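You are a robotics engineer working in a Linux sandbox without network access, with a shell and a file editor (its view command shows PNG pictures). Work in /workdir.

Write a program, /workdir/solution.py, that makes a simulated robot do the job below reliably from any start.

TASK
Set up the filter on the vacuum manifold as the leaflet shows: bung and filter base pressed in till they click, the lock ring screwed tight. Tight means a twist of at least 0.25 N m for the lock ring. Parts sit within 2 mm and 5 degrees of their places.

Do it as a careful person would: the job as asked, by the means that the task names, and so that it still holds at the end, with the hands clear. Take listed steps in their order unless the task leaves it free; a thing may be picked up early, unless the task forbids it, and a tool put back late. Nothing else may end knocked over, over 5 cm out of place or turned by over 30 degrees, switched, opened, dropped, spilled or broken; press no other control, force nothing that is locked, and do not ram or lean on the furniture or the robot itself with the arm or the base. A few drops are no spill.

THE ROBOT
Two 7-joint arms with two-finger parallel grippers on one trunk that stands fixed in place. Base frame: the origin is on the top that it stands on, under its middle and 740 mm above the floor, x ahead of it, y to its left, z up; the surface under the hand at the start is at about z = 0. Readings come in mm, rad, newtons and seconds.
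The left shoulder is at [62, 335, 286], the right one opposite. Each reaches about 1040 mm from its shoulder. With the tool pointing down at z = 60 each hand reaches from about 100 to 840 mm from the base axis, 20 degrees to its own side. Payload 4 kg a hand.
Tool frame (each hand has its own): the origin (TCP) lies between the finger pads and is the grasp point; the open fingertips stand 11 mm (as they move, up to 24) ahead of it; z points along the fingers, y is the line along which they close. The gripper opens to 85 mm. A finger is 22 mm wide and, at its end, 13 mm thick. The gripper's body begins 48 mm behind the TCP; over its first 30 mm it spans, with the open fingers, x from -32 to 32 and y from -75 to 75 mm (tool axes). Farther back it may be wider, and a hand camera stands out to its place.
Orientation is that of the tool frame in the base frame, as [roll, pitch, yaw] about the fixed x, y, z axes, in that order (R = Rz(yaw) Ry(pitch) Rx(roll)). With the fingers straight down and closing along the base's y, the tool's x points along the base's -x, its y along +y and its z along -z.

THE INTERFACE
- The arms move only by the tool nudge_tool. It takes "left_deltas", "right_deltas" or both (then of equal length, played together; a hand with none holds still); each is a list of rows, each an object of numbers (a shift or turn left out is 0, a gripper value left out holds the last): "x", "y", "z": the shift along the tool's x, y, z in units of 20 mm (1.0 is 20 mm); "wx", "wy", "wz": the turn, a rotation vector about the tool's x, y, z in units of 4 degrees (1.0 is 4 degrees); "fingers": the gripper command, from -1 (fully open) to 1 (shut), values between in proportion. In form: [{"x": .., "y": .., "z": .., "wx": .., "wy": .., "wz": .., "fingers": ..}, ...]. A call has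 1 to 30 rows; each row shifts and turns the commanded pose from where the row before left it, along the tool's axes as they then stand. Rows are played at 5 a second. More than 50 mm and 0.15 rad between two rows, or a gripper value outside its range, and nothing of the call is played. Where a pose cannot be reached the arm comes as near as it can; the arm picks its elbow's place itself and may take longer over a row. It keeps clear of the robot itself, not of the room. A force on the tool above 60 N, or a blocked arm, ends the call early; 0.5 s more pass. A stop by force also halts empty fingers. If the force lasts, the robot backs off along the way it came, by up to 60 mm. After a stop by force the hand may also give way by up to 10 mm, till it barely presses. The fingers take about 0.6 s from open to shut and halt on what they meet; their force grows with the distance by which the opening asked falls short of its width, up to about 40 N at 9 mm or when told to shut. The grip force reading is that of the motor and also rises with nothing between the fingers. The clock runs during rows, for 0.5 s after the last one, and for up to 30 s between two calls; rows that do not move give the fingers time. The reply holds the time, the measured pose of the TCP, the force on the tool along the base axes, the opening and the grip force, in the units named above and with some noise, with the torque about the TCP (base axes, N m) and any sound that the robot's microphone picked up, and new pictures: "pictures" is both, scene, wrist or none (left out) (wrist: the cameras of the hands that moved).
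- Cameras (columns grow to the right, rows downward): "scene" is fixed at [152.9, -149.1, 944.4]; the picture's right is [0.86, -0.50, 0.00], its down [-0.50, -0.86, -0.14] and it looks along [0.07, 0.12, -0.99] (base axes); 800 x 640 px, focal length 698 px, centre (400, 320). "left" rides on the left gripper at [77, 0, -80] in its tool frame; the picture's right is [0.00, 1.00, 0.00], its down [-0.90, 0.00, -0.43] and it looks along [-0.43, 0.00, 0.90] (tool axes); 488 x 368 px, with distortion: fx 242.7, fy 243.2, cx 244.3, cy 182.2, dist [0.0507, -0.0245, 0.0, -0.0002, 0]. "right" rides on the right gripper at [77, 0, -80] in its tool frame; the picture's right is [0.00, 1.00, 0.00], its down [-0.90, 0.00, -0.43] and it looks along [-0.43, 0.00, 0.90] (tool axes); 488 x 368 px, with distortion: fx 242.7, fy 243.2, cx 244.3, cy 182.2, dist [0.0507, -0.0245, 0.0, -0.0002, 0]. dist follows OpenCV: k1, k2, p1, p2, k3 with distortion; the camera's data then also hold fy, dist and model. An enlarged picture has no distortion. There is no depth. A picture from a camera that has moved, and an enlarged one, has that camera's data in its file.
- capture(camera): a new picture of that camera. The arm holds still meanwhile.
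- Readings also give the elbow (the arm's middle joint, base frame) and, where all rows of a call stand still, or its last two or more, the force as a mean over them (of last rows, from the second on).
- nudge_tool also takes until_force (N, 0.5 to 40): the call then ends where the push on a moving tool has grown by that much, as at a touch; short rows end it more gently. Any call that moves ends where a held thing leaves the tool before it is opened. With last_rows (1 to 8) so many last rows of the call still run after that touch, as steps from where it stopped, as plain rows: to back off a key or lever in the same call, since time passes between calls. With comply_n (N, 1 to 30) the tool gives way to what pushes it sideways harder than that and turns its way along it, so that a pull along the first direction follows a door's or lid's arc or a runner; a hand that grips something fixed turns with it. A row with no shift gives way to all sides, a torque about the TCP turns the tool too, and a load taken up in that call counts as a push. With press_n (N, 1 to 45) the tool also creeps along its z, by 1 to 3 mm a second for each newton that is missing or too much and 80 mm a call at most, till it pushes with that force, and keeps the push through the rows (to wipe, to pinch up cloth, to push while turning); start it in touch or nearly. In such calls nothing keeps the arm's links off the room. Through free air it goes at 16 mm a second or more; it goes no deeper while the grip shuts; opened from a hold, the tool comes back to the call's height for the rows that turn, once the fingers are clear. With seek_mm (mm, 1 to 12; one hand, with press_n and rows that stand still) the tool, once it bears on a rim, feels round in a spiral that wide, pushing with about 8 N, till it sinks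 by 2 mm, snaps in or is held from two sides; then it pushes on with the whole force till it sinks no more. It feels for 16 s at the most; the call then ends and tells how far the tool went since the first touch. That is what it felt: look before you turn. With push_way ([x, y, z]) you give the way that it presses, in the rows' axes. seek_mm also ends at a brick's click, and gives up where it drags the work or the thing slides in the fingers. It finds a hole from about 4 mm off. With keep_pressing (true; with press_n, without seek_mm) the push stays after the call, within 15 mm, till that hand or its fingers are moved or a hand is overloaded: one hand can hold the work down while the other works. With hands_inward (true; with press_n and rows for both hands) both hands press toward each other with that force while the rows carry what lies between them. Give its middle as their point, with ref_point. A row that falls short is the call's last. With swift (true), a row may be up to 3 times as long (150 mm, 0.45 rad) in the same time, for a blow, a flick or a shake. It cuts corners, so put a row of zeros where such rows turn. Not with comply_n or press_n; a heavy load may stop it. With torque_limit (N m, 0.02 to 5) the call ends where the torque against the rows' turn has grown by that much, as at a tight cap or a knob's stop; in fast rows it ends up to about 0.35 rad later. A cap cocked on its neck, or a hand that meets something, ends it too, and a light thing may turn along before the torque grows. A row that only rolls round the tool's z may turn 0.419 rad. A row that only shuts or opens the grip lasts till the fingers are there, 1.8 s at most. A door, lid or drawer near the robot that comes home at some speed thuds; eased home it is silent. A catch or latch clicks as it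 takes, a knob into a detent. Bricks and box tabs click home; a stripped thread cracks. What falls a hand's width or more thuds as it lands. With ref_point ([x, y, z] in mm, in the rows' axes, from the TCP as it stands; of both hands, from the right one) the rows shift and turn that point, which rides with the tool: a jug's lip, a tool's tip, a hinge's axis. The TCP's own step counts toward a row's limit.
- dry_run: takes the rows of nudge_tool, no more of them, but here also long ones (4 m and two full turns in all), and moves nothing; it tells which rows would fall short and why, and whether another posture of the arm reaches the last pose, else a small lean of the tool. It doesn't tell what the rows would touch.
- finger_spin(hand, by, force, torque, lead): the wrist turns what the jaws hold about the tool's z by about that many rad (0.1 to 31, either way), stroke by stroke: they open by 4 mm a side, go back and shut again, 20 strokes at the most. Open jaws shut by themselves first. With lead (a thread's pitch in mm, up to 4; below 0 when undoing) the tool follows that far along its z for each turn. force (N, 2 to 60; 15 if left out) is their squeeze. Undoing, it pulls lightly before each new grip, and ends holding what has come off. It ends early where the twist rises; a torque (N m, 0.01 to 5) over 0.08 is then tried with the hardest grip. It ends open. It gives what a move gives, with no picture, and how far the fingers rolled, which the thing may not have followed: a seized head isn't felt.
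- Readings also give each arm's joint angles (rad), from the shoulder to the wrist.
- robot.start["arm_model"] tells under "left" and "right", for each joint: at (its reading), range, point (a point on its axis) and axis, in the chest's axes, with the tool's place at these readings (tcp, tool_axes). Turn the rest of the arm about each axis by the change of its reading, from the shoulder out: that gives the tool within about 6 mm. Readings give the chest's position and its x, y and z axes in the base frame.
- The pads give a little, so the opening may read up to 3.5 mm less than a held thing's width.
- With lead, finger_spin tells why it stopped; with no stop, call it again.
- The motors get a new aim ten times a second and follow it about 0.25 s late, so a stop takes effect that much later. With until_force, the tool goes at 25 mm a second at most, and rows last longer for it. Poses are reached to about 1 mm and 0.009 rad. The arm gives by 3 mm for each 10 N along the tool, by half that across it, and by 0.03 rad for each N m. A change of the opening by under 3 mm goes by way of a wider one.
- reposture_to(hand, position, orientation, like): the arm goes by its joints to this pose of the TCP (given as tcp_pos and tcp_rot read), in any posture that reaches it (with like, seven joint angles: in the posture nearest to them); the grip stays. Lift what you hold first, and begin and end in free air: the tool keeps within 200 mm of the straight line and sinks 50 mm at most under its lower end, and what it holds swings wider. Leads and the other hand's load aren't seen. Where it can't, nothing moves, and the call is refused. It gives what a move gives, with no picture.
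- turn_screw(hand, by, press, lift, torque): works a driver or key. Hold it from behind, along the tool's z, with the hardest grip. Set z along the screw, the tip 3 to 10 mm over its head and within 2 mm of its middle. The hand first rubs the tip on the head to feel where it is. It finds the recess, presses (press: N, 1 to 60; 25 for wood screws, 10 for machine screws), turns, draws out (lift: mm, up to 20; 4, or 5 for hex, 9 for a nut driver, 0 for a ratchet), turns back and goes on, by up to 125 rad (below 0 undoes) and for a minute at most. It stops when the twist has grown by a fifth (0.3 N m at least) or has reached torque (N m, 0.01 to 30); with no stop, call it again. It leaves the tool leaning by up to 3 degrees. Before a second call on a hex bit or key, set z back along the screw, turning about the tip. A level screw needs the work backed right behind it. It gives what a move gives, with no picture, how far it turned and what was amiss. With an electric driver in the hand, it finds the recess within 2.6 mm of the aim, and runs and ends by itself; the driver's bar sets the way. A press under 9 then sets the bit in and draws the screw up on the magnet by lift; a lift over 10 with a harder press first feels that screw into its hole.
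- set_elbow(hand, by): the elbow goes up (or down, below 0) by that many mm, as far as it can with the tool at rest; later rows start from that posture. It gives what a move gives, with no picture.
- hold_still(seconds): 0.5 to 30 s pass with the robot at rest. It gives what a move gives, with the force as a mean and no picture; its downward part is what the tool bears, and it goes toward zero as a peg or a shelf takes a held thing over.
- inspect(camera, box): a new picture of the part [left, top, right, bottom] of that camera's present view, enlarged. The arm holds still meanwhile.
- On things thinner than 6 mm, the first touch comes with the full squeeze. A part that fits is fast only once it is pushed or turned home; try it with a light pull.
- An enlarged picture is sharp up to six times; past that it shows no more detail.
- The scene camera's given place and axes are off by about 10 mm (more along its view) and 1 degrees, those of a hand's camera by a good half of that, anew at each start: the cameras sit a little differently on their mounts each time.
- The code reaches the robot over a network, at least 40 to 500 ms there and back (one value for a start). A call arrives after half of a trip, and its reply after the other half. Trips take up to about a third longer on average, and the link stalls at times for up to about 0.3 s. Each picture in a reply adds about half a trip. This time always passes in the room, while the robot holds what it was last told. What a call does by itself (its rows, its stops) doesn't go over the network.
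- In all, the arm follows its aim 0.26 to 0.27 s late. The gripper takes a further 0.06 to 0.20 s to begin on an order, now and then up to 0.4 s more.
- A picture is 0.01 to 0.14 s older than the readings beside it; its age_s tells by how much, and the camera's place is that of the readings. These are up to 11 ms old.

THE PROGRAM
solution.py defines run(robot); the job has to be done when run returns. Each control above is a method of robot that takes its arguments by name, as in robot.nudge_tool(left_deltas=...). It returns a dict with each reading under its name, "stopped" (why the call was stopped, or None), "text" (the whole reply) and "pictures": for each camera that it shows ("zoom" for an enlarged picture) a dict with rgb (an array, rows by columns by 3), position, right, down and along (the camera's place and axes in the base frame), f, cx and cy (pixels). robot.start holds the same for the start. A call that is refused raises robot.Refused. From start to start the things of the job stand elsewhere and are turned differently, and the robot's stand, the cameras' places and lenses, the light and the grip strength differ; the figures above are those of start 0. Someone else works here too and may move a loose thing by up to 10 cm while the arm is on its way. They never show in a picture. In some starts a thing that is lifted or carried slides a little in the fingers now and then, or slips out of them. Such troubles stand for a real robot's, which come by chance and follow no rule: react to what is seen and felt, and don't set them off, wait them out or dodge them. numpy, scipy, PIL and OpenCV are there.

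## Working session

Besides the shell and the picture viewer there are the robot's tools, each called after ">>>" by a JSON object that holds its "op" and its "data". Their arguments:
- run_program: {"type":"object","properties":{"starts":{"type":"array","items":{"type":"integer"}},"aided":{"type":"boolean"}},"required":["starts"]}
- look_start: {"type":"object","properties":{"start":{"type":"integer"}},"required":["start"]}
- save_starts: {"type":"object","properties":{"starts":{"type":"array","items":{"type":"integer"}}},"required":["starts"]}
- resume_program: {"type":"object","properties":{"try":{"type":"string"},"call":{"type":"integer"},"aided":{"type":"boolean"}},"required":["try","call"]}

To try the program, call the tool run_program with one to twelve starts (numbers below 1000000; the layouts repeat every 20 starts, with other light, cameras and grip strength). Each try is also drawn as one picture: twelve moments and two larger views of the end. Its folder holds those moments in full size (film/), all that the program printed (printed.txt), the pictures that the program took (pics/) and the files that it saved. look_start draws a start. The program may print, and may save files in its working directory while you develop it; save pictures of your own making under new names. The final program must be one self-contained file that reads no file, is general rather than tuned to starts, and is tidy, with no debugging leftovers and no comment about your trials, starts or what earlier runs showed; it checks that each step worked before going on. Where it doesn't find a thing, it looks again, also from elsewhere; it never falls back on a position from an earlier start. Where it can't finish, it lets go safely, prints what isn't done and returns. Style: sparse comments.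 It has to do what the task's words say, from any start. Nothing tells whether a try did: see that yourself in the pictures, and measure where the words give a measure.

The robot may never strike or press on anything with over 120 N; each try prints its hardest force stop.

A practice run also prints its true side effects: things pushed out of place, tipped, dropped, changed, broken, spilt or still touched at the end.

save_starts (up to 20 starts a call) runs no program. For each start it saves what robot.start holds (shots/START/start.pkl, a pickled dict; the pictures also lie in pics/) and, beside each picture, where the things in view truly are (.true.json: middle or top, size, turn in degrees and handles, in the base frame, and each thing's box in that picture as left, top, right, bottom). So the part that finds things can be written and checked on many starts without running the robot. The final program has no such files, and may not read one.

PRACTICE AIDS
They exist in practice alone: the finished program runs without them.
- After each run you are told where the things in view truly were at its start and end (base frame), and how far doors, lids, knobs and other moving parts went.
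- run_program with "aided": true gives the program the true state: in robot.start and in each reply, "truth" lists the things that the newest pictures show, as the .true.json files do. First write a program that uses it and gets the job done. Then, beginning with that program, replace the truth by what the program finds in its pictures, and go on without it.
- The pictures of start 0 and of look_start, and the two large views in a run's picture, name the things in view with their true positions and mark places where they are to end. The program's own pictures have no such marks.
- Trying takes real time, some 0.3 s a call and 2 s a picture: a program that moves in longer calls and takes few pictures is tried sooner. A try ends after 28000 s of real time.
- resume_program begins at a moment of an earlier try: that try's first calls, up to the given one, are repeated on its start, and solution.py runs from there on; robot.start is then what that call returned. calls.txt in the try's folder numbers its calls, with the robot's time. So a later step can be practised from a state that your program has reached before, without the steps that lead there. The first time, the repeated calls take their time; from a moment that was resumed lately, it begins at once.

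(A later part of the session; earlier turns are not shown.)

```bash
cd /workdir && cat src/c_view.py src/d_arm.py
```

```text
# ---------------------------------------------------------------- seeing

RESTING = (50, 50, 0.01, 1e-4, 1e-4, 1)
LOOSE = (5, 5, 5, 0.1, 0.1, 0.1)
SEEN, SURE = 0.4, 0.6


def camera_of(picture):
    axes = np.column_stack([picture["right"], picture["down"], picture["along"]])
    return pose(picture["position"], Rotation.from_matrix(axes).as_matrix())


class View:
    """An undistorted picture, in which shapes are searched for and fitted."""

    def __init__(self, picture, camera):
        self.eye, self.axes = camera[:3, 3], camera[:3, :3]
        self.f, self.principal = picture["f"], np.array([picture["cx"], picture["cy"]]) - 0.5
        self.tone = np.log(cv2.GaussianBlur(np.asarray(picture["rgb"], np.float32), (0, 0), 0.8) + 8)
        self.size = np.array(self.tone.shape[1::-1])
        red, green, blue = np.moveaxis(self.tone, 2, 0)
        cool = blue - red
        mat = (cool > 0.17) & (cool < 0.55)
        mat_cool, mat_light = (np.median(cool[mat]), np.median(green[mat])) if mat.mean() > 0.03 else (0.3, 4.9)
        pale = ramp(mat_cool - cool, 0.05, 0.13) * ramp(cool, -0.45, -0.3)
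        self.paints = {"red": ramp(red - green, 0.3, 0.5), "blue": ramp(cool - mat_cool, 0.25, 0.42), "pale": pale,
                       "yellow": ramp(green - blue, 0.25, 0.45) * ramp(red - green, 0.55, 0.4),
                       "white": pale * ramp(green - mat_light, 0, 0.2),
                       "glass": pale * ramp(green - mat_light, 0.55, 0.35) * ramp(green - mat_light, -0.5, -0.3)}
        gx, gy = (cv2.Sobel(self.tone, cv2.CV_32F, d, 1 - d) / 8 for d in (1, 0))
        along, across = (gx * gx - gy * gy).sum(2), 2 * (gx * gy).sum(2)
        strength, angle = ramp(np.hypot(along, across) ** 0.5, 0.01, 0.04), np.arctan2(across, along) / 2
        self.edges = np.array([strength * np.cos(angle - k * np.pi / 12) ** 16 for k in range(12)])

    def project(self, points):
        seen = self.axes.T @ points.reshape(-1, 3).T - (self.eye @ self.axes)[:, None]
        pixels = seen[:2] * (self.f / np.maximum(seen[2], 1)) + self.principal[:, None]
        return pixels.T.reshape(*points.shape[:-1], 2)

    def scale(self, point):
        return self.f / max((point - self.eye) @ self.axes[:, 2], 30)

    def normals(self, points, ways):
        """The directions across the edges in the picture, and their numbers among self.edges."""
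        normals = unit(self.project(points + 0.1 * ways) - self.project(points))[:, ::-1] * [1, -1]
        return normals, np.rint(np.arctan2(normals[:, 1], normals[:, 0]) * 12 / np.pi).astype(int) % 12

    def read(self, image, pixels, layer=0):
        column, row = (np.rint(pixels[..., k]).astype(np.int32) for k in (0, 1))
        inside = (column >= 0) & (column < self.size[0]) & (row >= 0) & (row < self.size[1])
        return image.take((layer * self.size[1] + row) * self.size[0] + column, mode="clip") * inside

    def paint_match(self, shape, T, faces, shifts=np.zeros(3)):
        painted, bare = (self.read(self.paints[shape.paint], self.project(points + shifts[..., None, :]))
                         for points in (faces, carried(T, shape.bare)))
        return np.maximum(painted.sum(-1) / max(len(faces), 1) - bare.sum(-1) / max(len(shape.bare), 1), 0)

    def nearest_edges(self, points, normals, reach):
        """For each point the offset in pixels to the best edge along its normal, and how clear that edge is."""
        offsets = np.arange(-reach - 1, reach + 1.01, 0.5)
        scan = (self.project(points)[:, None] + offsets[:, None] * normals[:, None]).astype(np.float32)
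        tones = cv2.remap(self.tone, scan[..., 0], scan[..., 1], cv2.INTER_CUBIC, borderMode=cv2.BORDER_REPLICATE)
        slope = np.linalg.norm(tones[:, 2:] - tones[:, :-2], axis=2)
        before, here, after = slope[:, :-2], slope[:, 1:-1], slope[:, 2:]
        found = offsets[2:-2] + 0.25 * (before - after) / np.minimum(before - 2 * here + after, -1e-6)
        peak = (here >= before) & (here >= after)
        best = np.arange(len(points)), (peak * np.sqrt(here) / (1 + (offsets[2:-2] / reach) ** 2)).argmax(1)
        inside = ((scan[:, [0, -1]] >= 0) & (scan[:, [0, -1]] < self.size)).all((1, 2))
        return np.clip(found[best], -reach, reach), (peak * ramp(here, 0.01, 0.04))[best] * inside

    def fit(self, shape, T, leeway=RESTING, reach=4.0, axes=np.eye(3)):
        """Moves the shape onto the picture's edges, as far as leeway along and about axes allows; gives (score, pose)."""
        scale = self.scale(shape.centre(T))
        fine = max(2, 0.6 * scale)
        stiffness, moved = np.diag((fine / np.array(leeway)) ** 2), np.zeros(6)
        for pixels in np.geomspace(max(fine, reach * scale), fine, 8):
            points, ways, _ = shape.outline(T, self.eye)
            normals, _ = self.normals(points, ways)
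            offsets, clear = self.nearest_edges(points, normals, pixels)
            centre = shape.centre(T)
            motions = [*axes.T, *(np.cross(axis, points - centre) for axis in axes.T)]
            J = np.column_stack([((self.project(points + 1e-3 * m) - self.project(points)) * normals).sum(1) * 1e3
                                 for m in motions])
            change = np.zeros(6)
            for _ in range(4):
                weight = 100 / len(points) * clear / (1 + (3 * (offsets - J @ change) / pixels) ** 2)
                change = np.linalg.solve(J.T * weight @ J + stiffness, J.T * weight @ offsets - stiffness @ moved)
            moved += change
            T = pose(centre + axes @ change[:3], turn(axes @ change[3:])) @ shifted(T, -centre)
        return self.rate(shape, T, fine), T

    def rate(self, shape, T, fine):
        points, ways, faces = shape.outline(T, self.eye)
        normals, layers = self.normals(points, ways)
        offsets, _ = self.nearest_edges(points, normals, fine)
        match = self.read(self.edges, self.project(points) + offsets[:, None] * normals, layers)
        return (match * ramp(abs(offsets) / fine, 1, 0.5)).mean() * np.sqrt(self.paint_match(shape, T, faces))

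    def search(self, shape, spots, step, floors=(0,), tilts=(0,)):
        """The best (score, pose) of the shape resting over one of the spots."""
        if not len(spots):
            return 0.0, None
        width = 2 * int(0.6 * step * self.scale(np.r_[spots.mean(0), 0]) + 0.5) + 1
        edges = np.array([cv2.dilate(e, np.ones((width, width), np.uint8)) for e in self.edges])
        rests = [(heading, tilt, floor) for tilt in tilts for floor in floors
                 for heading in (range(0, 360, 12) if tilt % 180 else shape.turns)]
        tiles = np.floor(spots / (20 * step)) @ [1, 1000]
        found = {}
        for tile in np.unique(tiles):
            here = np.pad(spots[tiles == tile], ((0, 0), (0, 1)))
            columns = self.project(here[:, None] + grid((0, 0, 0), (0, 0, 70), 10))
            if self.read(self.paints[shape.paint], columns).max() < 0.7:
                continue
            for rest in rests:
                T = shape.resting(here.mean(0)[:2], *rest)
                points, ways, faces = shape.outline(T, self.eye)
                painted = self.paint_match(shape, T, faces[::1 + len(faces) // 20], here - here.mean(0))
                shifts, painted = (here - here.mean(0))[painted > 0.3], painted[painted > 0.3]
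                if len(shifts):
                    match = self.read(edges, self.project(points + shifts[:, None]), self.normals(points, ways)[1])
                    scores = match.mean(1) * np.sqrt(painted)
                    for _ in range(3):
                        best = shifts[scores.argmax()]
                        found.setdefault(rest[1:], []).append((scores.max(), shifted(T, best)))
                        scores = scores * (np.linalg.norm(shifts - best, axis=1) > 1.5 * step)
        fits = [self.fit(shape, T, reach=1.2 * step)
                for kind in found.values() for _, T in sorted(kind, key=lambda f: -f[0])[:6]]
        return max(fits, key=lambda f: f[0], default=(0.0, None))


# ---------------------------------------------------------------- the arms

class Link:
    """The robot's controls, with its newest readings and all that it has heard."""

    def __init__(self, robot):
        self.robot, self.reading, self.sounds = robot, dict(robot.start), []

    def call(self, control, **arguments):
        reply = getattr(self.robot, control)(**arguments)
        self.reading.update(reply)
        for line in reply["text"].splitlines():
            if line.startswith("heard:"):
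                self.sounds += line.replace(",", " ").split()[1:]
        return reply

    def zoom(self, camera, middle=(0, 0), half=1e4):
        size = np.array(self.robot.start["pictures"][camera]["rgb"].shape[1::-1])
        half = np.clip(half, size.min() / 12, size / 2)
        middle = np.clip(middle, half, size - half)
        box = np.rint([*(middle - half), *(middle + half)]).astype(int).tolist()
        return self.call("inspect", camera=camera, box=box)["pictures"]["zoom"]


def hand_balls(opening):
    """The gripper, its camera and the wrist as balls (x, y, z, radius) in the tool frame."""
    tip, half = np.interp(opening, (0, 47, 70, 85), (24, 22, 17, 11)), opening / 2
    sides = [(x, half + 6.5, tip - back, 7) for x in (-5, 5) for back in (7, 20)]
    sides += [(0, half + 13, tip - 42, 14), (0, 49 + opening / 7, -42, 15), (0, 25, -45, 19), (0, 40, -72, 23), (57, 26, -152, 30)]
    middle = [(0, 0, -80, 32), (83, 0, -100, 25), (-36, 0, -102, 24), (0, 0, -112, 40)]
    middle += [(0, 0, z, 46) for z in (-155, -205, -255, -309)]
    return np.array(middle + [(x, s * y, z, r) for x, y, z, r in sides for s in (-1, 1)], float)


def balls_at(T, balls):
    return np.column_stack([carried(T, balls[:, :3]), balls[:, 3]])


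class Arm:
    def __init__(self, link, side):
        self.link, self.side, self.outward = link, side, 1 if side == "left" else -1
        start = link.robot.start
        model, chest = start["arm_model"][side], pose(start["chest position"], np.transpose(start["chest axes"]))
        self.rest, self.ranges = np.array(model["at"]), np.array(model["range"])
        self.points, self.axes = carried(chest, np.array(model["point"])), unit(model["axis"] @ chest[:3, :3].T)
        self.tool = chest @ pose(model["tcp"], Rotation.from_matrix(np.transpose(model["tool_axes"])).as_matrix())
        self.lens = start["pictures"][side]
        self.mount, self.mount_error = np.linalg.inv(self.pose) @ camera_of(self.lens), np.eye(4)
        self.force, self.load, self.grip, self.width = np.zeros(3), None, None, None

    def read(self, name):
        return np.array(self.link.reading[f"{self.side}_{name}"])

    @property
    def pose(self):
        return pose(self.read("tcp_pos"), Rotation.from_euler("xyz", self.read("tcp_rot")).as_matrix())

    @property
    def camera(self):
        return self.pose @ self.mount @ self.mount_error

    def links(self, q):
        """The joints' points and axes, and the tool's pose."""
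        R, t, points, axes = np.eye(3), np.zeros(3), np.empty((7, 3)), np.empty((7, 3))
        for i in range(7):
            points[i], axes[i] = R @ self.points[i] + t, R @ self.axes[i]
            R = R @ turn(self.axes[i] * (q[i] - self.rest[i]))
            t = points[i] - R @ self.points[i]
        return points, axes, pose(t, R) @ self.tool

    def solve(self, q, goal):
        for _ in range(2):
            points, axes, T = self.links(q)
            J = np.vstack([np.cross(axes, T[:3, 3] - points).T / 1000, axes.T])
            error = np.r_[(goal[:3, 3] - T[:3, 3]) / 1000, turn_of(goal[:3, :3] @ T[:3, :3].T)]
            q = q + J.T @ np.linalg.solve(J @ J.T + 1e-6 * np.eye(6), error)
        return q

    def margin(self, q):
        return min((q - self.ranges[:, 0]).min(), (self.ranges[:, 1] - q).min())

    def postures(self, goal):
        """Joint angles that reach the goal with the elbow up."""
        points, axes, straight = self.links(np.zeros(7))
        shoulder, (upper, fore, hand) = points[1], np.diff([*points[[1, 3, 5], 2], straight[2, 3]])
        wrist = goal[:3, 3] - hand * goal[:3, 2]
        span, way = np.linalg.norm(wrist - shoulder), unit(wrist - shoulder)
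        if not abs(upper - fore) < span < upper + fore:
            return []
        bend = np.arccos((span ** 2 - upper ** 2 - fore ** 2) / (2 * upper * fore))
        rise = np.arctan2(fore * np.sin(bend), upper + fore * np.cos(bend))

        def zyz(M, s):
            return np.arctan2(s * M[1, 2], s * M[0, 2]), s * np.arccos(M[2, 2].clip(-1, 1)), np.arctan2(s * M[2, 1], -s * M[2, 0])

        found = []
        for swivel, s, t in product(np.radians(range(-45, 46, 15)), (1, -1), (1, -1)):
            y = turn(way * swivel) @ unit(np.cross(UP, way))
            z = turn(-y * rise) @ way
            top = np.column_stack([np.cross(y, z), y, z])
            rest = (top @ turn([0, bend, 0])).T @ goal[:3, :3] @ straight[:3, :3].T
            found.append(np.r_[zyz(top, s), bend, zyz(rest, t)] * np.round(axes[:, 1] + axes[:, 2]))
        return [self.solve(q, goal) for q in found if self.margin(q) > 0.1]

    def balls(self, q, hand, T=None, girth=50):
        points, _, modelled = self.links(q)
        limbs = np.vstack([np.linspace(points[1], points[3], 6)[1:], np.linspace(points[3], points[5], 6)[1:]])
        return np.vstack([np.pad(limbs, ((0, 0), (0, 1)), constant_values=girth), balls_at(modelled if T is None else T, hand)])

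    def play(self, way, opening=None, rest=0, **options):
        """Takes the tool from where it is through the poses; gives why it was stopped, if it was."""
        rows = []
        for A, B in zip([self.pose] + way, way):
            step = np.linalg.inv(A) @ B
            values = np.r_[step[:3, 3] / 20, np.degrees(turn_of(step[:3, :3])) / 4]
            rows.append(dict(zip(("x", "y", "z", "wx", "wy", "wz"), values.tolist())))
        rows += [{"x": 0.0} for _ in range(rest)]
        if opening is not None:
            rows[0]["fingers"] = float(1 - 2 * opening / 85)
        for k in range(0, len(rows), 30):
            reply = self.link.call("nudge_tool", **{f"{self.side}_deltas": rows[k:k + 30]}, **options)
            self.force = np.array(reply.get(f"{self.side}_mean force", reply[f"{self.side}_force"]))
            self.check_load()
            if reply["stopped"]:
                return reply["stopped"]

    def move(self, stops, stride=30.0, **options):
        stopped = self.play(steps(self.pose, stops, stride), rest=2, **options)
        if stopped:
            raise Stopped(f"the {self.side} arm met something ({stopped})")
        if np.linalg.norm(self.pose[:3, 3] - stops[-1][:3, 3]) > 15:
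            raise Short(f"the {self.side} hand didn't get there")

    def shift(self, by, stride=30.0, **options):
        return self.play(steps(self.pose, [shifted(self.pose, by)], stride), rest=3, **options)

    def fingers(self, opening):
        self.play([], opening, rest=1)

    def pinch(self, name, opening=0):
        before, (least, most) = self.read("opening"), PARTS[name].widths
        self.fingers(opening)
        if not least < self.read("opening") < most:
            self.fingers(before)
            raise Failed(f"the fingers missed the {name}")

    def check_load(self):
        if self.load and self.read("opening") < self.width - 5:
            name, self.load = self.load, None
            self.fingers(self.width + 12)
            raise Failed(f"the {name} slipped out of the fingers")

    def look(self, point, radius=1e4):
        seen = carried(np.linalg.inv(self.camera), point)
        scale = self.lens["f"] / max(seen[2], 1)
        picture = self.link.zoom(self.side, seen[:2] * scale + (self.lens["cx"], self.lens["cy"]), radius * scale)
        return View(picture, self.camera)
```

```bash
cd /workdir && cat src/e_plan.py dev.py build.py lg.sh
```

```text
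# ---------------------------------------------------------------- finding ways

Choice = namedtuple("Choice", "arm stops cost", defaults=(0.0,))
Posture = namedtuple("Posture", "pose joints")
HIGH = 340.0


def crowding(balls, blocks, others):
    """A cost for how near the balls come to the blocks and the other balls; infinite if they touch."""
    cost = 0.0
    gaps = [((block.gaps(balls[:, :3]) - balls[:, 3]).min(), block.soft) for block in blocks]
    gaps.append(((cdist(balls[:, :3], others[:, :3]) - balls[:, 3:] - others[:, 3]).min(), False))
    for gap, soft in gaps:
        cost += max(10 - gap, 0) / 3 if soft else max(30 - gap, 0) ** 2 / 15 if gap > 1 else np.inf
    return cost


class Planner:
    """Picks among ways to do a thing the one that keeps clearest of the room and of the joints' ends."""

    def __init__(self, arms, things):
        self.arms, self.things, self.refused, self.tried = arms, things, [], []
        self.room = ROOM + [Block((0, 0, 0), (0, 0, 200), 58, pose(arm.points[1] * (1, 1, 0))) for arm in arms]

    def blocks(self, without=()):
        names = [name for name in self.things if name not in (*without, *(arm.load for arm in self.arms))]
        return self.room + [block.placed(self.things[name]) for name in names for block in SHAPES[name].blocks]

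    def others(self, arm):
        """The other arm, with the wide berth that the robot gives to its links."""
        other, = (a for a in self.arms if a is not arm)
        balls = other.balls(other.read("joint angles"), hand_balls(other.read("opening")), other.pose, girth=105)
        return np.vstack([balls, np.r_[other.points[1], 80]])

    def staleness(self, T):
        """A cost that makes another attempt differ from those before."""
        return 40 * sum(np.linalg.norm((T - old)[:3, 3]) < 20 and angle_between(T, old) < 20 for old in self.tried)

    def ways(self, arm, goal):
        start, q = arm.pose, arm.read("joint angles")
        low = max(start[2, 3], goal[2, 3])
        yield [goal]
        for z in sorted({low, max(low, (low + HIGH) / 2), max(low, HIGH)}):
            yield [at_height(start, z), at_height(goal, z), goal]
        for z in sorted({max(low, HIGH - 80), max(low, HIGH)}):
            gate = at_height(goal, z)
            postures = [p for p in arm.postures(gate) if not any(np.allclose(p, r, atol=0.2) for r in self.refused)]
            postures.sort(key=lambda p: np.linalg.norm(p - q) / 2 + abs(p[2]) - 4 * min(arm.margin(p), 0.7))
            for p in postures[:4]:
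                yield [at_height(start, z), Posture(gate, p), goal]

    def rehearse(self, arm, q, start, stops):
        """The joint angles along the stops, or None if the arm can't follow them."""
        trace = [q]
        for stop in stops:
            if isinstance(stop, Posture):
                trace += list(np.linspace(trace[-1], stop.joints, 20)[1:])
                start = stop.pose
                continue
            for T in steps(start, [stop]):
                trace.append(arm.solve(trace[-1], T))
                if abs(trace[-1] - trace[-2]).max() > 0.4 or arm.margin(trace[-1]) < min(0.07, arm.margin(q) - 0.01):
                    return None
            start = stop
        return np.array(trace)

    def plan(self, choices, opening, touching=()):
        """The best choice and the way to its first stop. Its stops may come near the things named in touching."""
        hand = hand_balls(opening)
        blocks, fewer = self.blocks(), self.blocks(touching)
        others = {arm: self.others(arm) for arm in self.arms}
        ranked = []
        for choice in choices:
            balls = np.vstack([balls_at(T, hand) for T in steps(choice.stops[0], choice.stops, 15)])
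            ranked.append((choice.cost + self.staleness(choice.stops[0]) + crowding(balls, fewer, others[choice.arm]), choice))
        ranked.sort(key=lambda r: r[0] + angle_between(r[1].arm.pose, r[1].stops[0]) / 30)
        best, worked = (np.inf, None, None), 0
        for cost, choice in ranked:
            arm, stops = choice.arm, choice.stops
            if cost >= best[0] or worked > 15 or not arm.postures(stops[-1]):
                continue
            laden = hand
            if arm.load:
                shape = SHAPES[arm.load]
                load = [(0, 0, k * shape.height, np.hypot(shape.radius, shape.height / 4)) for k in (0.25, 0.75)]
                laden = np.vstack([hand, balls_at(arm.grip, np.array(load))])
            for way in self.ways(arm, stops[0]):
                by_joints = any(isinstance(stop, Posture) for stop in way)
                if cost + 15 * by_joints >= best[0]:
                    break
                there = self.rehearse(arm, arm.read("joint angles"), arm.pose, way)
                work = None if there is None else self.rehearse(arm, there[-1], stops[0], stops)
                if work is None:
                    continue
                balls = [arm.balls(q, laden) for q in there[min(2, len(there) - 1):]]
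                balls += [arm.balls(q, hand[:0]) for q in work]
                total = (cost + 15 * by_joints + crowding(np.vstack(balls), blocks, others[arm])
                         + 2 * np.linalg.norm(np.diff(there, axis=0), axis=1).sum()
                         + 150 * max(0.5 - arm.margin(work), 0) ** 2 + 20 * max(0.3 - arm.margin(there), 0)
                         + max(600 - arm.links(work[-1])[0][3, 2], 0) / 20)
                worked += total < np.inf
                best = min(best, (total, choice, way), key=lambda b: b[0])
        if best[1] is None:
            raise NoWay("there is no free way for the hand")
        return best[1:]

    def follow(self, arm, stops, opening=None):
        """Moves through what should be free air. If it isn't, the arm backs off and keeps away from that place."""
        way = [arm.pose] + steps(arm.pose, stops)
        try:
            arm.move(stops, opening=opening)
        except Short:
            self.tried += [stops[-1]] * 3
            raise
        except Stopped:
            k = np.argmin([np.linalg.norm((T - arm.pose)[:3, 3]) + angle_between(T, arm.pose) for T in way])
            self.room.append(Block((0, 0, -80), (0, 0, -80), 5, way[min(k + 1, len(way) - 1)]))
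            arm.play(steps(arm.pose, way[max(k - 2, 0):k][::-1], 10), rest=2)
            raise

    def withdraw(self, arm):
        """Draws the hand back along its fingers till it is clear of everything."""
        hand, blocks = hand_balls(arm.read("opening")), self.blocks()
        for back in range(0, 151, 15):
            T = arm.pose @ pose(UP * -back)
            if crowding(balls_at(T, hand), blocks, self.others(arm)) < np.inf:
                return arm.move([T], stride=10) if back else None

    def travel(self, choices, opening=None, touching=()):
        """Brings an arm to the first stop of the best choice, which it gives."""
        for _ in range(4):
            choice, way = self.plan(choices, opening or choices[0].arm.read("opening"), touching)
            arm = choice.arm
            if len(way) > 1 and isinstance(way[1], Posture):
                gate, joints = way[1]
                self.follow(arm, way[:1])
                try:
                    arm.link.call("reposture_to", hand=arm.side, position=gate[:3, 3].tolist(), like=joints.tolist(),
                                  orientation=Rotation.from_matrix(gate[:3, :3]).as_euler("xyz").tolist())
                except arm.link.robot.Refused:
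                    self.refused.append(joints)
                    continue
                way = way[2:]
            self.follow(arm, way, opening)
            return choice
        raise NoWay("the arm can't change its posture")


# ---- dev
import time, pickle, sys
np.set_printoptions(precision=2, suppress=True, linewidth=200)
NM={'bung':'rubber bung','base':'filter base','disc':'sintered filter disc','funnel':'filter funnel','ring':'lock ring','stand':'filter parts stand','leaflet':'filter leaflet'}
DEV={'n':0,'job':None,'truth':{},'pic':0}
def LOG(*a):
    j=DEV['job']; open('log.txt','a').write(f"[{DEV['n']} {j.link.reading['time'] if j else 0:.0f}s cpu{time.process_time():.0f}] "+' '.join(map(str,a))+'\n')
_call=Link.call
def call(self,control,**k):
    DEV['n']+=1
    try: r=_call(self,control,**k)
    except self.robot.Refused as e: LOG('REFUSED',control,e); raise
    ex=[l[:150] for l in r['text'].split('\n') if not l.startswith(('time','left_','right_','chest','left joints','right joints','hardest','stops so','truth','taken'))]
    if ex and control!='inspect': LOG('   !',ex)
    if control=='inspect': DEV['pic']+=1
    for t in r.get('truth',[]) or []: DEV['truth'][t['name']]=t
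    return r
Link.call=call
def tru(name):
    t=DEV['truth'].get(NM.get(name)); return (t['centre'],t['tilt']) if t else ''
_vi=View.__init__
def vi(self,picture,camera): _vi(self,picture,camera); self.id=DEV['n']; self.rgb=picture['rgb']; self.camera=camera; self.picture=picture; self.last=None
View.__init__=vi
def snap(v,items,tag):
    im=np.ascontiguousarray(np.asarray(v.rgb)[...,::-1]).copy()
    for sh,T in items:
        if T is None: continue
        for u in v.project(sh.outline(T,v.eye)[0]): cv2.circle(im,tuple(np.rint(u).astype(int).tolist()),1,(255,0,255),-1)
    cv2.imwrite(f'v{v.id:04d}_{tag}.jpg',im)
    pickle.dump((v.camera,[T for _,T in items],DEV['truth'],[(a.pose,a.grip) for a in DEV['job'].arms]),open(f'v{v.id:04d}_{tag}.pkl','wb'))
def nameof(shape): return next((n for n,s in SHAPES.items() if s is shape or (s.paint==shape.paint and s.height==shape.height and n in PARTS)),'?')
_fit=View.fit; _search=View.search
def search(self,shape,*a,**k):
    DEV['quiet']=True; t=time.process_time(); r=_search(self,shape,*a,**k); DEV['quiet']=False; n=nameof(shape)
    if r[0]>0.2: LOG(f'   search {n} {r[0]:.2f}',shape.centre(r[1]),f'tilt {tilt_of(r[1]):.0f} {time.process_time()-t:.1f}s',tru(n))
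    return r
def fit(self,shape,T,leeway=RESTING,*a,**k):
    r=_fit(self,shape,T,leeway,*a,**k); n=nameof(shape)
    if not DEV.get('quiet'):
        if r[0]>0.2: LOG(f'   fit {n} {r[0]:.2f}',shape.centre(r[1]),'moved',shape.centre(r[1])-shape.centre(T),f'tilt {tilt_of(r[1]):.1f}',tru(n))
        if not DEV.get('noticing') and (self.last is None or r[0]>self.last): self.last=r[0]; snap(self,[(shape,r[1])],n)
    return r
View.search=search; View.fit=fit
_notice=Job.notice
def notice(self,view,names,*a,**k):
    DEV['noticing']=True; r=_notice(self,view,names,*a,**k); DEV['noticing']=False
    LOG('  noticed',r); snap(view,[(SHAPES[n],self.things[n]) for n in r],'notice'); return r
Job.notice=notice
def wrap(cls,name,show=None):
    f=getattr(cls,name)
    def g(self,*a,**k):
        if show is None: LOG(name,*[x.side if isinstance(x,Arm) else x for x in a if isinstance(x,(Arm,str))])
        t=time.process_time()
        try: r=f(self,*a,**k)
        except Failed as e: LOG('FAILED in',name,e); raise
        if show: LOG(' ',name,show(self,r,*a),f'{time.process_time()-t:.1f}s')
        return r
    setattr(cls,name,g)
for n in('find_port','take','put_on','put_down','tighten','click_bung','let_go','screw','back_out'): wrap(Job,n)
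def desc(T): return f"{T[:3,3].round(0)} h{heading_of(np.cross(T[:3,1],-UP)):.0f} t{np.degrees(np.arcsin(np.clip(T[2,0],-1,1))):.0f}"
wrap(Planner,'plan',lambda s,r,*a:f"{r[0].arm.side} {desc(r[0].stops[0])} way {['J' if isinstance(w,Posture) else round(w[2,3]) for w in r[1]]} from q {r[0].arm.read('joint angles')}")
wrap(Job,'adjust_cameras',lambda s,r,*a:f"{r[0]} miss {r[1]} "+' '.join(f"{x.mount_error[:3,3]} {np.degrees(turn_of(x.mount_error[:3,:3]))}" for x in s.arms))
wrap(Job,'sits',lambda s,r,arms,n,z:f"{n} {r} {s.things[n][:3,3]-s.axis-UP*z} tilt {tilt_of(s.things[n]):.1f}")
wrap(Job,'sink',lambda s,r,arm,z,l:f"push {r:.1f} at {arm.pose[:3,3]} over {arm.pose[2,3]-z:.1f} F {arm.force}"+(f" foot-axis {(arm.pose@arm.grip)[:3,3]-s.axis}" if arm.load else ''))
_gg=Job.gauge_grip
def gg(self,arm):
    a=arm.grip; _gg(self,arm); LOG('  gauge',arm.load,'foot',a[:3,3],'->',arm.grip[:3,3],f'turned {angle_between(a,arm.grip):.1f}')
Job.gauge_grip=gg
wrap(Arm,'fingers',lambda s,r,o:f"{s.side} {o:.0f} -> {s.read('opening')} {s.read('grasp_force')} at {s.pose[:3,3]} F {s.force}")
_tw=Job.twist
def tw(self,arm,holder):
    r=_tw(self,arm,holder); LOG(f'   twist {r:.2f}',arm.read('moment'),holder.read('moment'),desc(arm.pose),arm.force,holder.read('force')); return r
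Job.twist=tw
_shift=Arm.shift
def shift(self,by,*a,**k):
    r=_shift(self,by,*a,**k); LOG('     shift',np.array(by),'->',self.pose[:3,3],self.force,'STOP' if r else ''); return r
Arm.shift=shift
_ns=Job.next_step
def ns(self):
    pickle.dump((self.things,self.stack,self.scene_error,self.axis,self.tight,self.link.sounds,[(a.mount,a.mount_error,a.load,a.grip) for a in self.arms]),open(f"state{DEV['n']:04d}.pkl",'wb'))
    LOG('=== step; stack',self.stack,self.link.sounds); return _ns(self)
Job.next_step=ns
def run(robot):
    j=Job(robot); DEV['job']=j
    if RESUME:
        DEV['n']=RESUME[0]; st=pickle.loads(RESUME[1]); j.things.update(st[0]); j.stack,j.scene_error,j.axis,j.tight,j.link.sounds=st[1:6]
        for a,s in zip(j.arms,st[6]): a.mount,a.mount_error,a.load,a.grip=s
    try: j.do()
    finally: print('sounds',j.link.sounds,'calls',DEV['n'],'pics',DEV['pic'],'cpu',round(time.process_time()),'time',j.link.reading['time'])
import sys,glob
s=''.join(open(f).read() for f in sorted(glob.glob('src/*.py')))
if len(sys.argv)>1:
    s+=open('dev.py').read()
    if len(sys.argv)>2:
        f=glob.glob(f'runs/{sys.argv[2]}*/state{int(sys.argv[3]):04d}.pkl')[0]; s+=f"RESUME=({sys.argv[3]},{open(f,'rb').read()!r})\n"
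    else: s+="RESUME=None\n"
open('solution.py','w').write(s); compile(s,'solution.py','exec')
#!/bin/bash
# lg.sh RUN from_call to_call [all]
awk -v a=$2 -v b=$3 '{n=substr($1,2)+0} n>=a && n<=b' runs/$1/log.txt | if [ -z "$4" ]; then grep -v '^\[[^]]*\]  *\(shift\|fit\|search\)'; else cat; fi | cut -c1-${W:-190}
```

```bash
cd /workdir && sed -n 1,270p src/f_job.py
```

```text
# ---------------------------------------------------------------- the job

BENCH, REACH = np.array([(-20, -360), (600, 380)]), np.array([(-100, -620), (740, 620)])
STATIONS = grid((120, -430), (560, 450), 220)
PARKS = np.array([(400, 540, 410), (400, 330, 410), (350, 240, 410), (280, 200, 410)])
HEADINGS = range(0, 360, 15)
# Turns of the hand, and the port's place in the tool frame, for finding how a hand's camera sits.
SIGHTS = [(0, (20, 0, 190)), (-80, (20, 50, 170)), (-80, (0, -15, 70)), (0, (-20, 10, 55)), (80, (5, 10, 70)),
          (80, (25, -55, 170))]
PECKS = [np.zeros(3)] * 2 + [leaning(a)[:, 0] * r for r, n in ((0.7, 6), (1.4, 10)) for a in np.arange(n) * 360 / n]
STROKE, RING_GRIP = 36.0, 26.0


def best_of(fits):
    return max(fits, key=lambda fit: fit[0])


class Job:
    def __init__(self, robot):
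        self.link = Link(robot)
        self.arms = [Arm(self.link, side) for side in ("left", "right")]
        self.things, self.stack, self.scene_error = {}, [], np.zeros(3)
        self.planner = Planner(self.arms, self.things)
        self.travel = self.planner.travel
        self.axis, self.tight, self.shaken, self.mistaken = None, False, False, []

    # Finding things

    def park(self, arm):
        """Takes the hand out of the way; it stays near the trunk as long as the room isn't known."""
        places = PARKS[0 if "manifold" in self.things else -1:] * (1, arm.outward, 1)
        if np.linalg.norm(places - arm.pose[:3, 3], axis=1).min() > 20:
            self.travel([Choice(arm, [pose(place, tool_axes(h * arm.outward))], 40 * k)
                         for k, place in enumerate(places) for h in (-60, -30, 0)], 85)

    def loose(self):
        return [name for name in PARTS if name not in self.stack]

    def places(self, name, spots):
        """Where the thing may rest, as (spots, floor): on the table in front of the leaflet, or on another thing."""
        points, free, raised = np.pad(spots, ((0, 0), (0, 1))), np.ones(len(spots), bool), []

        def gaps(other, block=0):
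            return SHAPES[other].blocks[block].placed(self.things[other]).gaps(points)

        if name != "leaflet" and "leaflet" in self.things:
            local = carried(np.linalg.inv(self.things["leaflet"]), points)
            free = (local[:, 0] < -5) | (abs(local[:, 1]) > 220)
        if name == "stand":
            free &= gaps("manifold") > 25
        if name in PARTS:
            free &= gaps("manifold", 1) > SHAPES[name].radius - 8
            raised.append((spots[free & (gaps("manifold") < 1)], PLATE_TOP))
            free &= gaps("manifold") > 1e-6
        if name in PARTS and "stand" in self.things:
            free &= gaps("stand") > 8
            raised.append((spots[gaps("stand") <= 8], POST_TOP if name == "disc" else STAND_TOP))
        if name in self.loose()[:1] and self.shaken:
            on_stack = spots[np.linalg.norm(points - self.axis, axis=1) < 25]
            raised += [(on_stack, PARTS[name].seat + more) for more in (0, PARTS[name].entry)]
        return [(spots[free], 0)] + raised

    def notice(self, view, names, area, wanted=None):
        """Looks for the things over the area; gives the names of those that it sees."""
        seen = []
        for name in names:
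            shape, known = SHAPES[name], self.things.get(name)
            aside = known is not None and name != wanted
            if aside and not (abs(known[:2, 3] - area.mean(0)) < np.ptp(area, axis=0) / 2).all():
                continue
            step = 1.2 * shape.spacing
            places = self.places(name, grid(*area, step))
            fit = (0, None) if known is None else view.fit(shape, known, reach=6)
            for tilts in (shape.tilts[:2], () if aside else shape.tilts[2:]):
                if tilts and (fit[0] < SURE or (name == wanted and name in PARTS and 0 in tilts)):
                    found = best_of(view.search(shape, spots, step, [floor], tilts) for spots, floor in places)
                    fit = fit if aside and found[0] < SURE else best_of([fit, found])
            if fit[0] > SURE or (fit[0] > SEEN and all(np.linalg.norm((fit[1] - T)[:2, 3]) > 25 for T in self.mistaken)):
                self.things[name] = fit[1]
                seen.append(name)
        return seen

    def survey(self, names, wanted=None):
        picture = self.link.zoom("scene")
        view = View(picture, shifted(camera_of(picture), -self.scene_error))
        seen = self.notice(view, names, BENCH, wanted)
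        return seen + self.notice(view, [wanted], REACH, wanted) if wanted and wanted not in seen else seen

    def look_for(self, name, choices=()):
        """Brings a hand over the thing: by one of the choices or else from place to place; gives that arm."""
        names = ["stand"] + self.loose() if name in PARTS else [name]
        last = self.things[name][:2, 3] if name in self.things else BENCH.mean(0)
        stations = [s for s in STATIONS if "manifold" in self.things or np.linalg.norm(s) < 420]
        for spot in [None] * bool(choices) + sorted(stations, key=lambda s: np.linalg.norm(s - last)):
            if spot is not None:
                arm = self.arms[int(spot[1] < 0)]
                self.park(self.arms[int(spot[1] >= 0)])
                choices = [Choice(arm, [pose((*spot, 290), tool_axes(h))]) for h in HEADINGS[::2]]
            with suppress(NoWay):
                arm = self.travel(choices, 85).arm
                under = at_height(arm.pose @ pose((-15, 0, 0)), 0)[:3, 3]
                if name in self.notice(arm.look(under), names, under[:2] + [[-170], [170]], name):
                    return arm
                self.things.pop(name, None)
        raise Failed(f"the {name} is nowhere to be seen")

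    def find_port(self):
        """Finds the port, and by it how the cameras really sit."""
        from_scene = "manifold" in self.survey(["leaflet", "manifold"])
        if not from_scene:
            self.look_for("manifold")
        first_guess = self.things["manifold"][:3, 3]
        port, sights = first_guess + UP * PORT_TOP, []
        for arm, other in (self.arms, self.arms[::-1]):
            self.park(other)
            ahead = heading_of(port - arm.points[1])
            for swing, place in SIGHTS:
                self.travel([Choice(arm, [pose(port, tool_axes(ahead + swing + more)) @ pose(-np.array(place))], abs(more))
                             for more in (0, -20, 20, -40, 40)])
                if not sights:
                    if not self.notice(arm.look(port, 150), ["manifold"], port[:2] + [[-60], [60]], "manifold"):
                        self.look_for("manifold")
                    port = self.things["manifold"][:3, 3] + UP * PORT_TOP
                view = arm.look(port, 36)
                score, T = view.search(SHAPES["port"], grid(port[:2] - 18, port[:2] + 18, 1.5), 1.5, (-8, -4, 0, 4, 8))
                if T is not None:
                    score, T = view.fit(SHAPES["port"], T, (50, 50, 30, 1e-4, 1e-4, 1), reach=1.2)
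                if score > SEEN:
                    sights.append((arm, arm.pose, unit(T[:3, 3] + UP * PORT_TOP - view.eye) @ view.axes))
                    port, misses = self.adjust_cameras(port, sights)
            if not sights or sum(s[0] is arm and miss < 0.6 for s, miss in zip(sights, misses)) < 4:
                raise Failed(f"the {arm.side} hand doesn't see the port well")
        self.axis = port * (1, 1, 0)
        self.things["port"], self.things["manifold"] = pose(self.axis), pose(self.axis, self.things["manifold"][:3, :3])
        self.scene_error = (first_guess - self.axis) * from_scene
        if "leaflet" in self.things:
            self.things["leaflet"] = shifted(self.things["leaflet"], -self.scene_error)

    def adjust_cameras(self, port, sights):
        """Sets the cameras' mount errors so that all lines of sight meet in the port; gives it and how far each misses."""
        def misses(x):
            for arm, error in zip(self.arms, x[2:].reshape(2, 6)):
                arm.mount_error = pose(4 * error[:3], turn(0.007 * error[3:]))
            seen = [(carried(np.linalg.inv(T @ arm.mount @ arm.mount_error), np.r_[x[:2], PORT_TOP]), way)
                    for arm, T, way in sights]
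            return np.array([np.cross(point, way) for point, way in seen])

        x = least_squares(lambda x: np.r_[misses(x).ravel() / 0.1, x[2:]], np.r_[port[:2], np.zeros(12)],
                          loss="soft_l1", f_scale=2).x
        return np.r_[x[:2], PORT_TOP], np.linalg.norm(misses(x), axis=1)

    # Handling parts

    def grips(self, name, arms):
        """The choices for taking the part as it lies, each with a stop over it and the grip."""
        T, waists = self.things[name], PARTS[name].waists
        tilt, along = tilt_of(T), heading_of(T[:3, 2])
        if tilt < 45:
            # A leaning hand holds with the lower corners of its pads.
            grips = [(pose(carried(T, UP * (waists[0] + abs(lean) / 25)), tool_axes(h, lean)) @ pose((8 * np.sign(lean), 0, -20)),
                      2 * abs(lean)) for h in HEADINGS for lean in (0, 25, -25, 45)]
        else:
            leans = ([(h, lean, 0) for h in HEADINGS[::2] for lean in (-30, -45, 45, 60)] if tilt > 135 else
                     [(along, -30, 0), (along, -45, 0), (along + 180, 45, 0), (along + 180, 60, 0)])
            leans += [(h, lean, 120) for h in (HEADINGS[::2] if tilt > 135 else (along, along + 180)) for lean in (0, 25)]
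            point = carried(T, UP * waists[1 + int(tilt > 135)])
            grips = [(pose(point, tool_axes(h, lean)) @ pose(UP * -15), cost) for h, lean, cost in leans]
        return [Choice(arm, [at_height(G, SHAPES[name].span(T)[1] + 48), G], cost) for G, cost in grips for arm in arms]

    def on_stack(self, name):
        return name in self.things and np.linalg.norm(self.things[name][:2, 3] - self.axis[:2]) < 30

    def touching(self, name):
        return [name] + ["port", *self.stack] * int(self.on_stack(name))

    def go_over(self, name, opening):
        """Finds the part and brings a hand over it; gives that arm, its pose and the grip."""
        choices = []
        if name in self.things:
            T = self.things[name]
            over = at_height(pose(SHAPES[name].centre(T)), max(250, SHAPES[name].span(T)[1] + 130))[:3, 3]
            choices = [Choice(arm, [pose(over, tool_axes(h)) @ pose((aside, 0, 0))], aside / 5)
                       for arm in self.arms for h in HEADINGS for aside in (0, 90)]
            with suppress(NoWay):
                best = self.planner.plan(self.grips(name, self.arms), opening, self.touching(name))[0]
                choices = [c._replace(cost=c.cost + angle_between(best.stops[0], c.stops[0]) / 5)
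                           for c in choices if c.arm is best.arm]
        finder = self.look_for(name, choices)
        for arms in ([finder], self.arms):
            with suppress(NoWay):
                arm, stops, _ = self.travel(self.grips(name, arms), opening, self.touching(name))
                self.planner.tried.append(stops[0])
                return arm, *stops
            self.park(finder)
        self.mistaken.append(self.things.pop(name))
        raise Failed(f"the {name} can't be reached")

    def take(self, name):
        shape = SHAPES[name]
        arm, *stops = self.go_over(name, 2 * shape.radius + 14)
        expected = self.things[name]
        view = arm.look(shape.centre(expected), np.hypot(shape.radius, shape.height / 2) + 10)
        score, T = view.fit(shape, expected)
        propped = view.fit(shape, view.fit(shape, T, LOOSE, 6)[1], LOOSE, 2)
        if propped[0] > score + 0.12:
            score, T = propped
        if score < SEEN:
            self.mistaken.append(self.things.pop(name))
            raise Failed(f"the {name} isn't where it seemed to be")
        self.things[name] = T
        over, G = (T @ np.linalg.inv(expected) @ stop for stop in stops)
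        try:
            for share in (0.3, 0.8, 1, 1):
                arm.move([between(over, G, share)], stride=5, until_force=5)
        except Stopped:
            if arm.pose[2, 3] > G[2, 3] + 5:
                raise
            arm.shift(UP * 1.5)
        arm.pinch(name)
        held = np.linalg.inv(arm.pose) @ T
        arm.load, arm.width = name, arm.read("opening")
        arm.grip = pose(held[:3, 3] * (1, 0, 1), turn([0, np.arctan2(held[0, 2], held[2, 2]), 0]))
        arm.move([shifted(arm.pose, UP * 15)], stride=5)
        arm.move([shifted(arm.pose, UP * (70 if self.on_stack(name) else 40))])
        return arm

    def gauge_grip(self, arm):
        """Looks how the part now sits in the fingers, where it may have slid or swung."""
        shape, T = SHAPES[arm.load], arm.pose @ arm.grip
        view = arm.look(shape.centre(T), np.hypot(shape.radius, shape.height / 2) + 15)
        best = (SEEN, T)
        for swings in ((0,), (-0.06, 0.06, -0.14, 0.14)):
            for swing, slid in product(swings if best[0] < SURE else (), range(0, 13, 2)):
                guess = shifted(arm.pose @ pose(UP * 12, turn([0, swing, 0])) @ shifted(arm.grip, UP * -12), UP * -slid)
                best = best_of([best, view.fit(shape, guess, (1, 0.3, 3, 1e-4, 0.01, 1e-4), 2, arm.pose[:3, :3])])
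        arm.grip = np.linalg.inv(arm.pose) @ best[1]

    def holding(self, arm, foot, spin=0, along=UP):
        """The hand's pose that puts the held part's foot there, with its axis turned the shortest way to along."""
        axes = (arm.pose @ arm.grip)[:3, :3]
        swing = unit(np.cross(axes[:, 2], along)) * np.arccos(np.clip(axes[:, 2] @ along, -1, 1))
        return pose(foot, leaning(spin) @ turn(swing) @ axes) @ np.linalg.inv(arm.grip)

    def let_go(self, arm, push=0.0):
        """Takes the load off the part, opens and goes up."""
        name, arm.load = arm.load, None
        self.things[name] = arm.pose @ arm.grip
        arm.shift(np.r_[0.3 * arm.force[:2], 0.3 * max(push, 0)])
        arm.fingers(2 * SHAPES[name].radius + 12)
        arm.move([at_height(arm.pose, max(arm.pose[2, 3], SHAPES[name].span(self.things[name])[1]) + 45)], stride=15)

    def put_down(self, arm):
        """Sets the held part on a free spot; if it isn't upright, a quarter turn nearer to that where the hand can."""
        shape = SHAPES[arm.load]
        self.gauge_grip(arm)
        T = arm.pose @ arm.grip
        turns = [(UP if tilt_of(T) < 135 else -unit(arm.pose[:3, 2] * (1, 1, 0)), 0), (T[:3, 2], 150)]
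        spots = np.pad(grid((140, -220), (460, 220), 20), ((0, 0), (0, 1)))
        room = np.min([block.gaps(spots + UP * 5) for block in self.planner.blocks()[1:]], axis=0)
        choices = []
        for _ in range(5):
            k = np.argmax(np.minimum(room, 130) - np.linalg.norm(spots - T[:3, 3] * (1, 1, 0), axis=1) / 10)
            for spin, (along, cost) in product(HEADINGS[::2], turns):
                G = self.holding(arm, spots[k], spin, along)
                G = shifted(G, spots[k] - shape.centre(G @ arm.grip) * (1, 1, 0) - UP * shape.span(G @ arm.grip)[0])
                choices.append(Choice(arm, [shifted(G, UP * 90), G], cost + 0.2 * max(110 - room[k], 0)))
            room[np.linalg.norm(spots - spots[k], axis=1) < 70] = 0
        try:
```

```bash
cd /workdir && sed -n 270,510p src/f_job.py
```

```text
        try:
            G = self.travel(choices).stops[-1]
        except NoWay:
            G = shifted(arm.pose, UP * -shape.span(arm.pose @ arm.grip)[0])
        arm.play(steps(arm.pose, [shifted(G, UP * 8)], 5), rest=3, until_force=3)
        self.sink(arm, G[2, 3] - 6, lambda: 1.5)
        self.let_go(arm)

    def sink(self, arm, z, limit):
        """Lowers the hand toward z, giving way sideways, till it pushes with limit(); gives that push."""
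        tare, force, touching = arm.force.clip(-1, 1), np.zeros(3), False
        for _ in range(60):
            left = arm.pose[2, 3] - z
            if left < 0.2 or force[2] > limit():
                break
            give = 0.25 * force[:2] * (np.linalg.norm(force[:2]) > 0.6)
            if touching or left < 4:
                stopped = arm.shift(np.r_[give, -0.7])
            else:
                stopped = arm.shift(np.r_[give, -min(left - 3.5, 12)], stride=1, until_force=2.5)
            force = arm.force - tare
            touching = stopped or force[2] > 1
        return force[2]

    def insert(self, arm):
        """Lowers the held part onto the stack, feeling round for the way in, and lets go."""
        name, heard = arm.load, len(self.link.sounds)
        part = PARTS[name]
        foot = self.axis + UP * (part.seat + part.drop)
        homes = [self.holding(arm, foot, spin) for spin in HEADINGS]
        self.travel([Choice(arm, [shifted(G, UP * (part.entry + 45)), G]) for G in homes], touching=["port", *self.stack])
        for k, peck in enumerate(PECKS):
            afresh = k in (0, 1, 8)
            if afresh:
                arm.move([self.holding(arm, foot + UP * (part.entry + 45))], stride=10)
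                self.gauge_grip(arm)
            home = self.holding(arm, foot + peck)
            for gap in (20, 11, 6, 3.5, 2)[0 if afresh else 3:]:
                if arm.play(steps(arm.pose, [shifted(home, UP * (part.entry + gap))], 5), rest=2, until_force=3):
                    break

            def short():
                return arm.pose[2, 3] - home[2, 3]

            push = self.sink(arm, home[2, 3] - 1.5 - 3 * part.clicks, lambda: 8 if part.clicks and short() < 15 else 3.5)
            if short() < 5 and "snap" in self.link.sounds[heard:] if part.clicks else short() < 3:
                return self.let_go(arm, push)
            arm.move([at_height(home, max(home[2, 3] + part.entry, arm.pose[2, 3]) + 6)], stride=3)
        arm.move([shifted(arm.pose, UP * 40)], stride=10)
        raise Failed(f"the {name} doesn't go on")

    def put_on(self, arm):
        name, heard = arm.load, len(self.link.sounds)
        try:
            self.insert(arm)
        except Failed:
            # A part that slips over the stack may well fall into its place.
            if arm.load or np.linalg.norm(arm.pose[:2, 3] - self.axis[:2]) > 70:
                raise
            self.things[name] = pose(self.axis + UP * PARTS[name].seat)
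            self.planner.withdraw(arm)
        if not ("snap" in self.link.sounds[heard:] if PARTS[name].clicks else self.sits([arm], name, PARTS[name].seat)):
            raise Failed(f"the {name} doesn't sit right")
        self.stack.append(name)

    def sits(self, arms, name, z):
        """Looks whether the part stands straight on the stack, with its foot at z."""
        top = max(SHAPES[n].span(self.things[n])[1] for n in [name] + self.stack)
        choices = [Choice(arm, [pose(self.axis + UP * (top + 45), tool_axes(h)) @ pose((45, 0, 0))])
                   for arm in arms for h in HEADINGS]
        shape = SHAPES[name].above(PARTS[name].hidden)
        for _ in range(3):
            arm = self.travel(choices, 85).arm
            view = arm.look(self.axis + UP * (z + (shape.height + PARTS[name].hidden) / 2), 50)
            score, T = best_of(view.fit(shape, pose(self.axis + UP * (z + more)), (0.3, 0.3, 5, 0.01, 0.01, 1e-3), 1.5)
                               for more in range(0, 11, 2))
            if score > SEEN:
                self.things[name] = T
                if abs(T[2, 3] - z) < 1.8 and tilt_of(T) < 4:
                    return True
            choices = [c for c in choices if c.arm is arm and angle_between(c.stops[0], arm.pose) > 50]
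        return False

    def add_part(self):
        name = self.loose()[0]
        self.survey(["stand"] + self.loose(), name)
        if self.shaken and self.stack[2:] and not self.on_stack(name):
            top = self.stack[-1]
            if not self.sits(self.arms, top, PARTS[top].seat):
                raise Failed(f"the {self.stack.pop()} has left its place")
            self.clear_hands()
        arm = self.take(name)
        self.shaken, tilt = False, tilt_of(arm.pose @ arm.grip)
        # The base would hardly stay standing on its stem, so it goes from lying straight into the bung.
        if tilt < 45 or (tilt < 135 and name == "base"):
            self.put_on(arm)
        else:
            self.put_down(arm)

    # Screwing

    def from_side(self, heading, tilt, z, back):
        return pose(self.axis + UP * z - leaning(heading)[:, 0] * back, tool_axes(heading, tilt))

    def screwed(self, T, degrees):
        """The pose after a right-hand turn down the stack's thread."""
        return pose(self.axis - UP * PITCH * degrees / 360, leaning(-degrees)) @ shifted(T, -self.axis)

    def side_grips(self, arms, tilts, z, back, swings=()):
        """The choices for reaching in at the stack, each arm from its own side, which leaves room for the other."""
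        choices = []
        for arm, heading, tilt in product(arms, range(80, 201, 6), tilts):
            G = self.from_side(-arm.outward * heading, tilt, z, back)
            stops = [G @ pose(UP * -75), G, *(self.screwed(G, swing) for swing in swings)]
            choices.append(Choice(arm, stops, abs(tilt - tilts[0]) + abs(heading - 105) / 4))
        return choices

    def reach_in(self, choices, opening):
        arm, stops, _ = self.travel(choices, opening, ["port", *self.stack])
        self.planner.tried.append(stops[0])
        for share in (0.4, 0.8, 1, 1):
            arm.move([between(*stops[:2], share)], stride=5, until_force=5)
        return arm, stops[1]

    def back_out(self, arm, opening):
        arm.fingers(opening)
        arm.move([arm.pose @ pose(UP * -75)], stride=10)

    def twist(self, arm, holder):
        """The twist between the two hands, about the stack."""
        return (arm.read("moment")[2] - holder.read("moment")[2]) / 2

    def screw(self, arm, holder, start):
        """Turns the ring stroke by stroke, gently till it binds and then by degrees till it is tight."""
        z, binding = self.things["ring"][2, 3], False
        for _ in range(45):
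            begin = at_height(start, z + RING_GRIP)
            arm.move([self.screwed(begin, angle_between(begin, arm.pose) * k) for k in (0.75, 0.5, 0.25, 0)], opening=66)
            arm.move([begin])
            arm.pinch("ring", 0 if binding else 53)
            if binding:
                twists = []
                for _ in range(24):
                    arm.play([self.screwed(arm.pose, 0.8)], rest=3)
                    twists.append(self.twist(arm, holder))
                    if twists[-1] > 1.4 * TWIST or sum(twist > TWIST for twist in twists) > 1:
                        return
                binding = False
            else:
                binding = arm.play([self.screwed(arm.pose, a) for a in np.linspace(0, STROKE, 19)[1:]], torque_limit=0.18)
                binding = binding or self.twist(arm, holder) > 0.18
                z = max(z - PITCH * angle_between(begin, arm.pose) / 360, RING_HOME)
            arm.fingers(66)
        raise Failed("the ring doesn't get tight")

    def tighten(self):
        """One hand holds the base, which would turn along, while the other screws the ring down."""
        holder, _ = self.reach_in(self.side_grips(self.arms, (72, 65), 90, 10), 64)
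        arm, = (a for a in self.arms if a is not holder)
        strokes = self.side_grips([arm], (58, 52), RING_HOME + RING_GRIP + 3, 10, np.linspace(0, STROKE, 4))
        try:
            holder.pinch("base")
            _, start = self.reach_in(strokes, 72)
            try:
                self.screw(arm, holder, start)
            finally:
                self.back_out(arm, 72)
            self.park(arm)
            holder.shift(UP * 0)
            holder.shift(UP * 0.3 * self.sink(holder, holder.pose[2, 3] - 8, lambda: 8))
        finally:
            self.back_out(holder, 64)
        self.tight = self.sits([holder], "ring", RING_HOME)
        if not self.tight:
            raise Failed("the ring isn't down on its thread")

    def latched(self):
        """A latch snaps as it takes and pops as it lets go."""
        return self.link.sounds.count("snap") - self.link.sounds.count("pop") >= 2

    def click_bung(self):
        """Pinches the bung's head under the base and presses it in again, if need be after easing it up."""
        arm, grip = self.reach_in(self.side_grips(self.arms, (60,), 80, back=24), 46)
        try:
            arm.pinch("bung")
            for lift in (0, 3):
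                if not self.latched():
                    arm.shift(UP * lift, stride=1)
                    push = self.sink(arm, grip[2, 3] - 6, lambda: 6)
                    arm.shift(np.r_[0.3 * arm.force[:2], 0.2 * push])
        finally:
            self.back_out(arm, 46)
        if not self.latched():
            raise Failed("the bung didn't click")

    # The order of things

    def clear_hands(self):
        for arm in self.arms:
            if arm.load:
                self.put_down(arm)
            self.planner.withdraw(arm)
            self.park(arm)

    def next_step(self):
        if self.axis is None:
            return self.find_port
        if self.loose():
            return self.add_part
        if not self.tight:
            return self.tighten
        return None if self.latched() else self.click_bung

    def do(self):
        troubles = 0
        self.survey(["leaflet", "manifold"])
        for _ in range(40):
            step = self.next_step()
            try:
                self.clear_hands()
                if step is None:
                    break
                step()
            except (Failed, self.link.robot.Refused) as trouble:
                print(f"Trouble: {trouble}.")
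                troubles, self.shaken = troubles + 1, True
                if troubles > 10:
                    break
        undone = ([f"the {name} isn't on" for name in self.loose()] + ["the ring isn't tight"] * (not self.tight)
                  + ["the bung or the base isn't clicked in"] * (not self.latched()))
        print("Not done: " + "; ".join(undone) + "." if undone else "The filter is set up.")


def run(robot):
    Job(robot).do()
```

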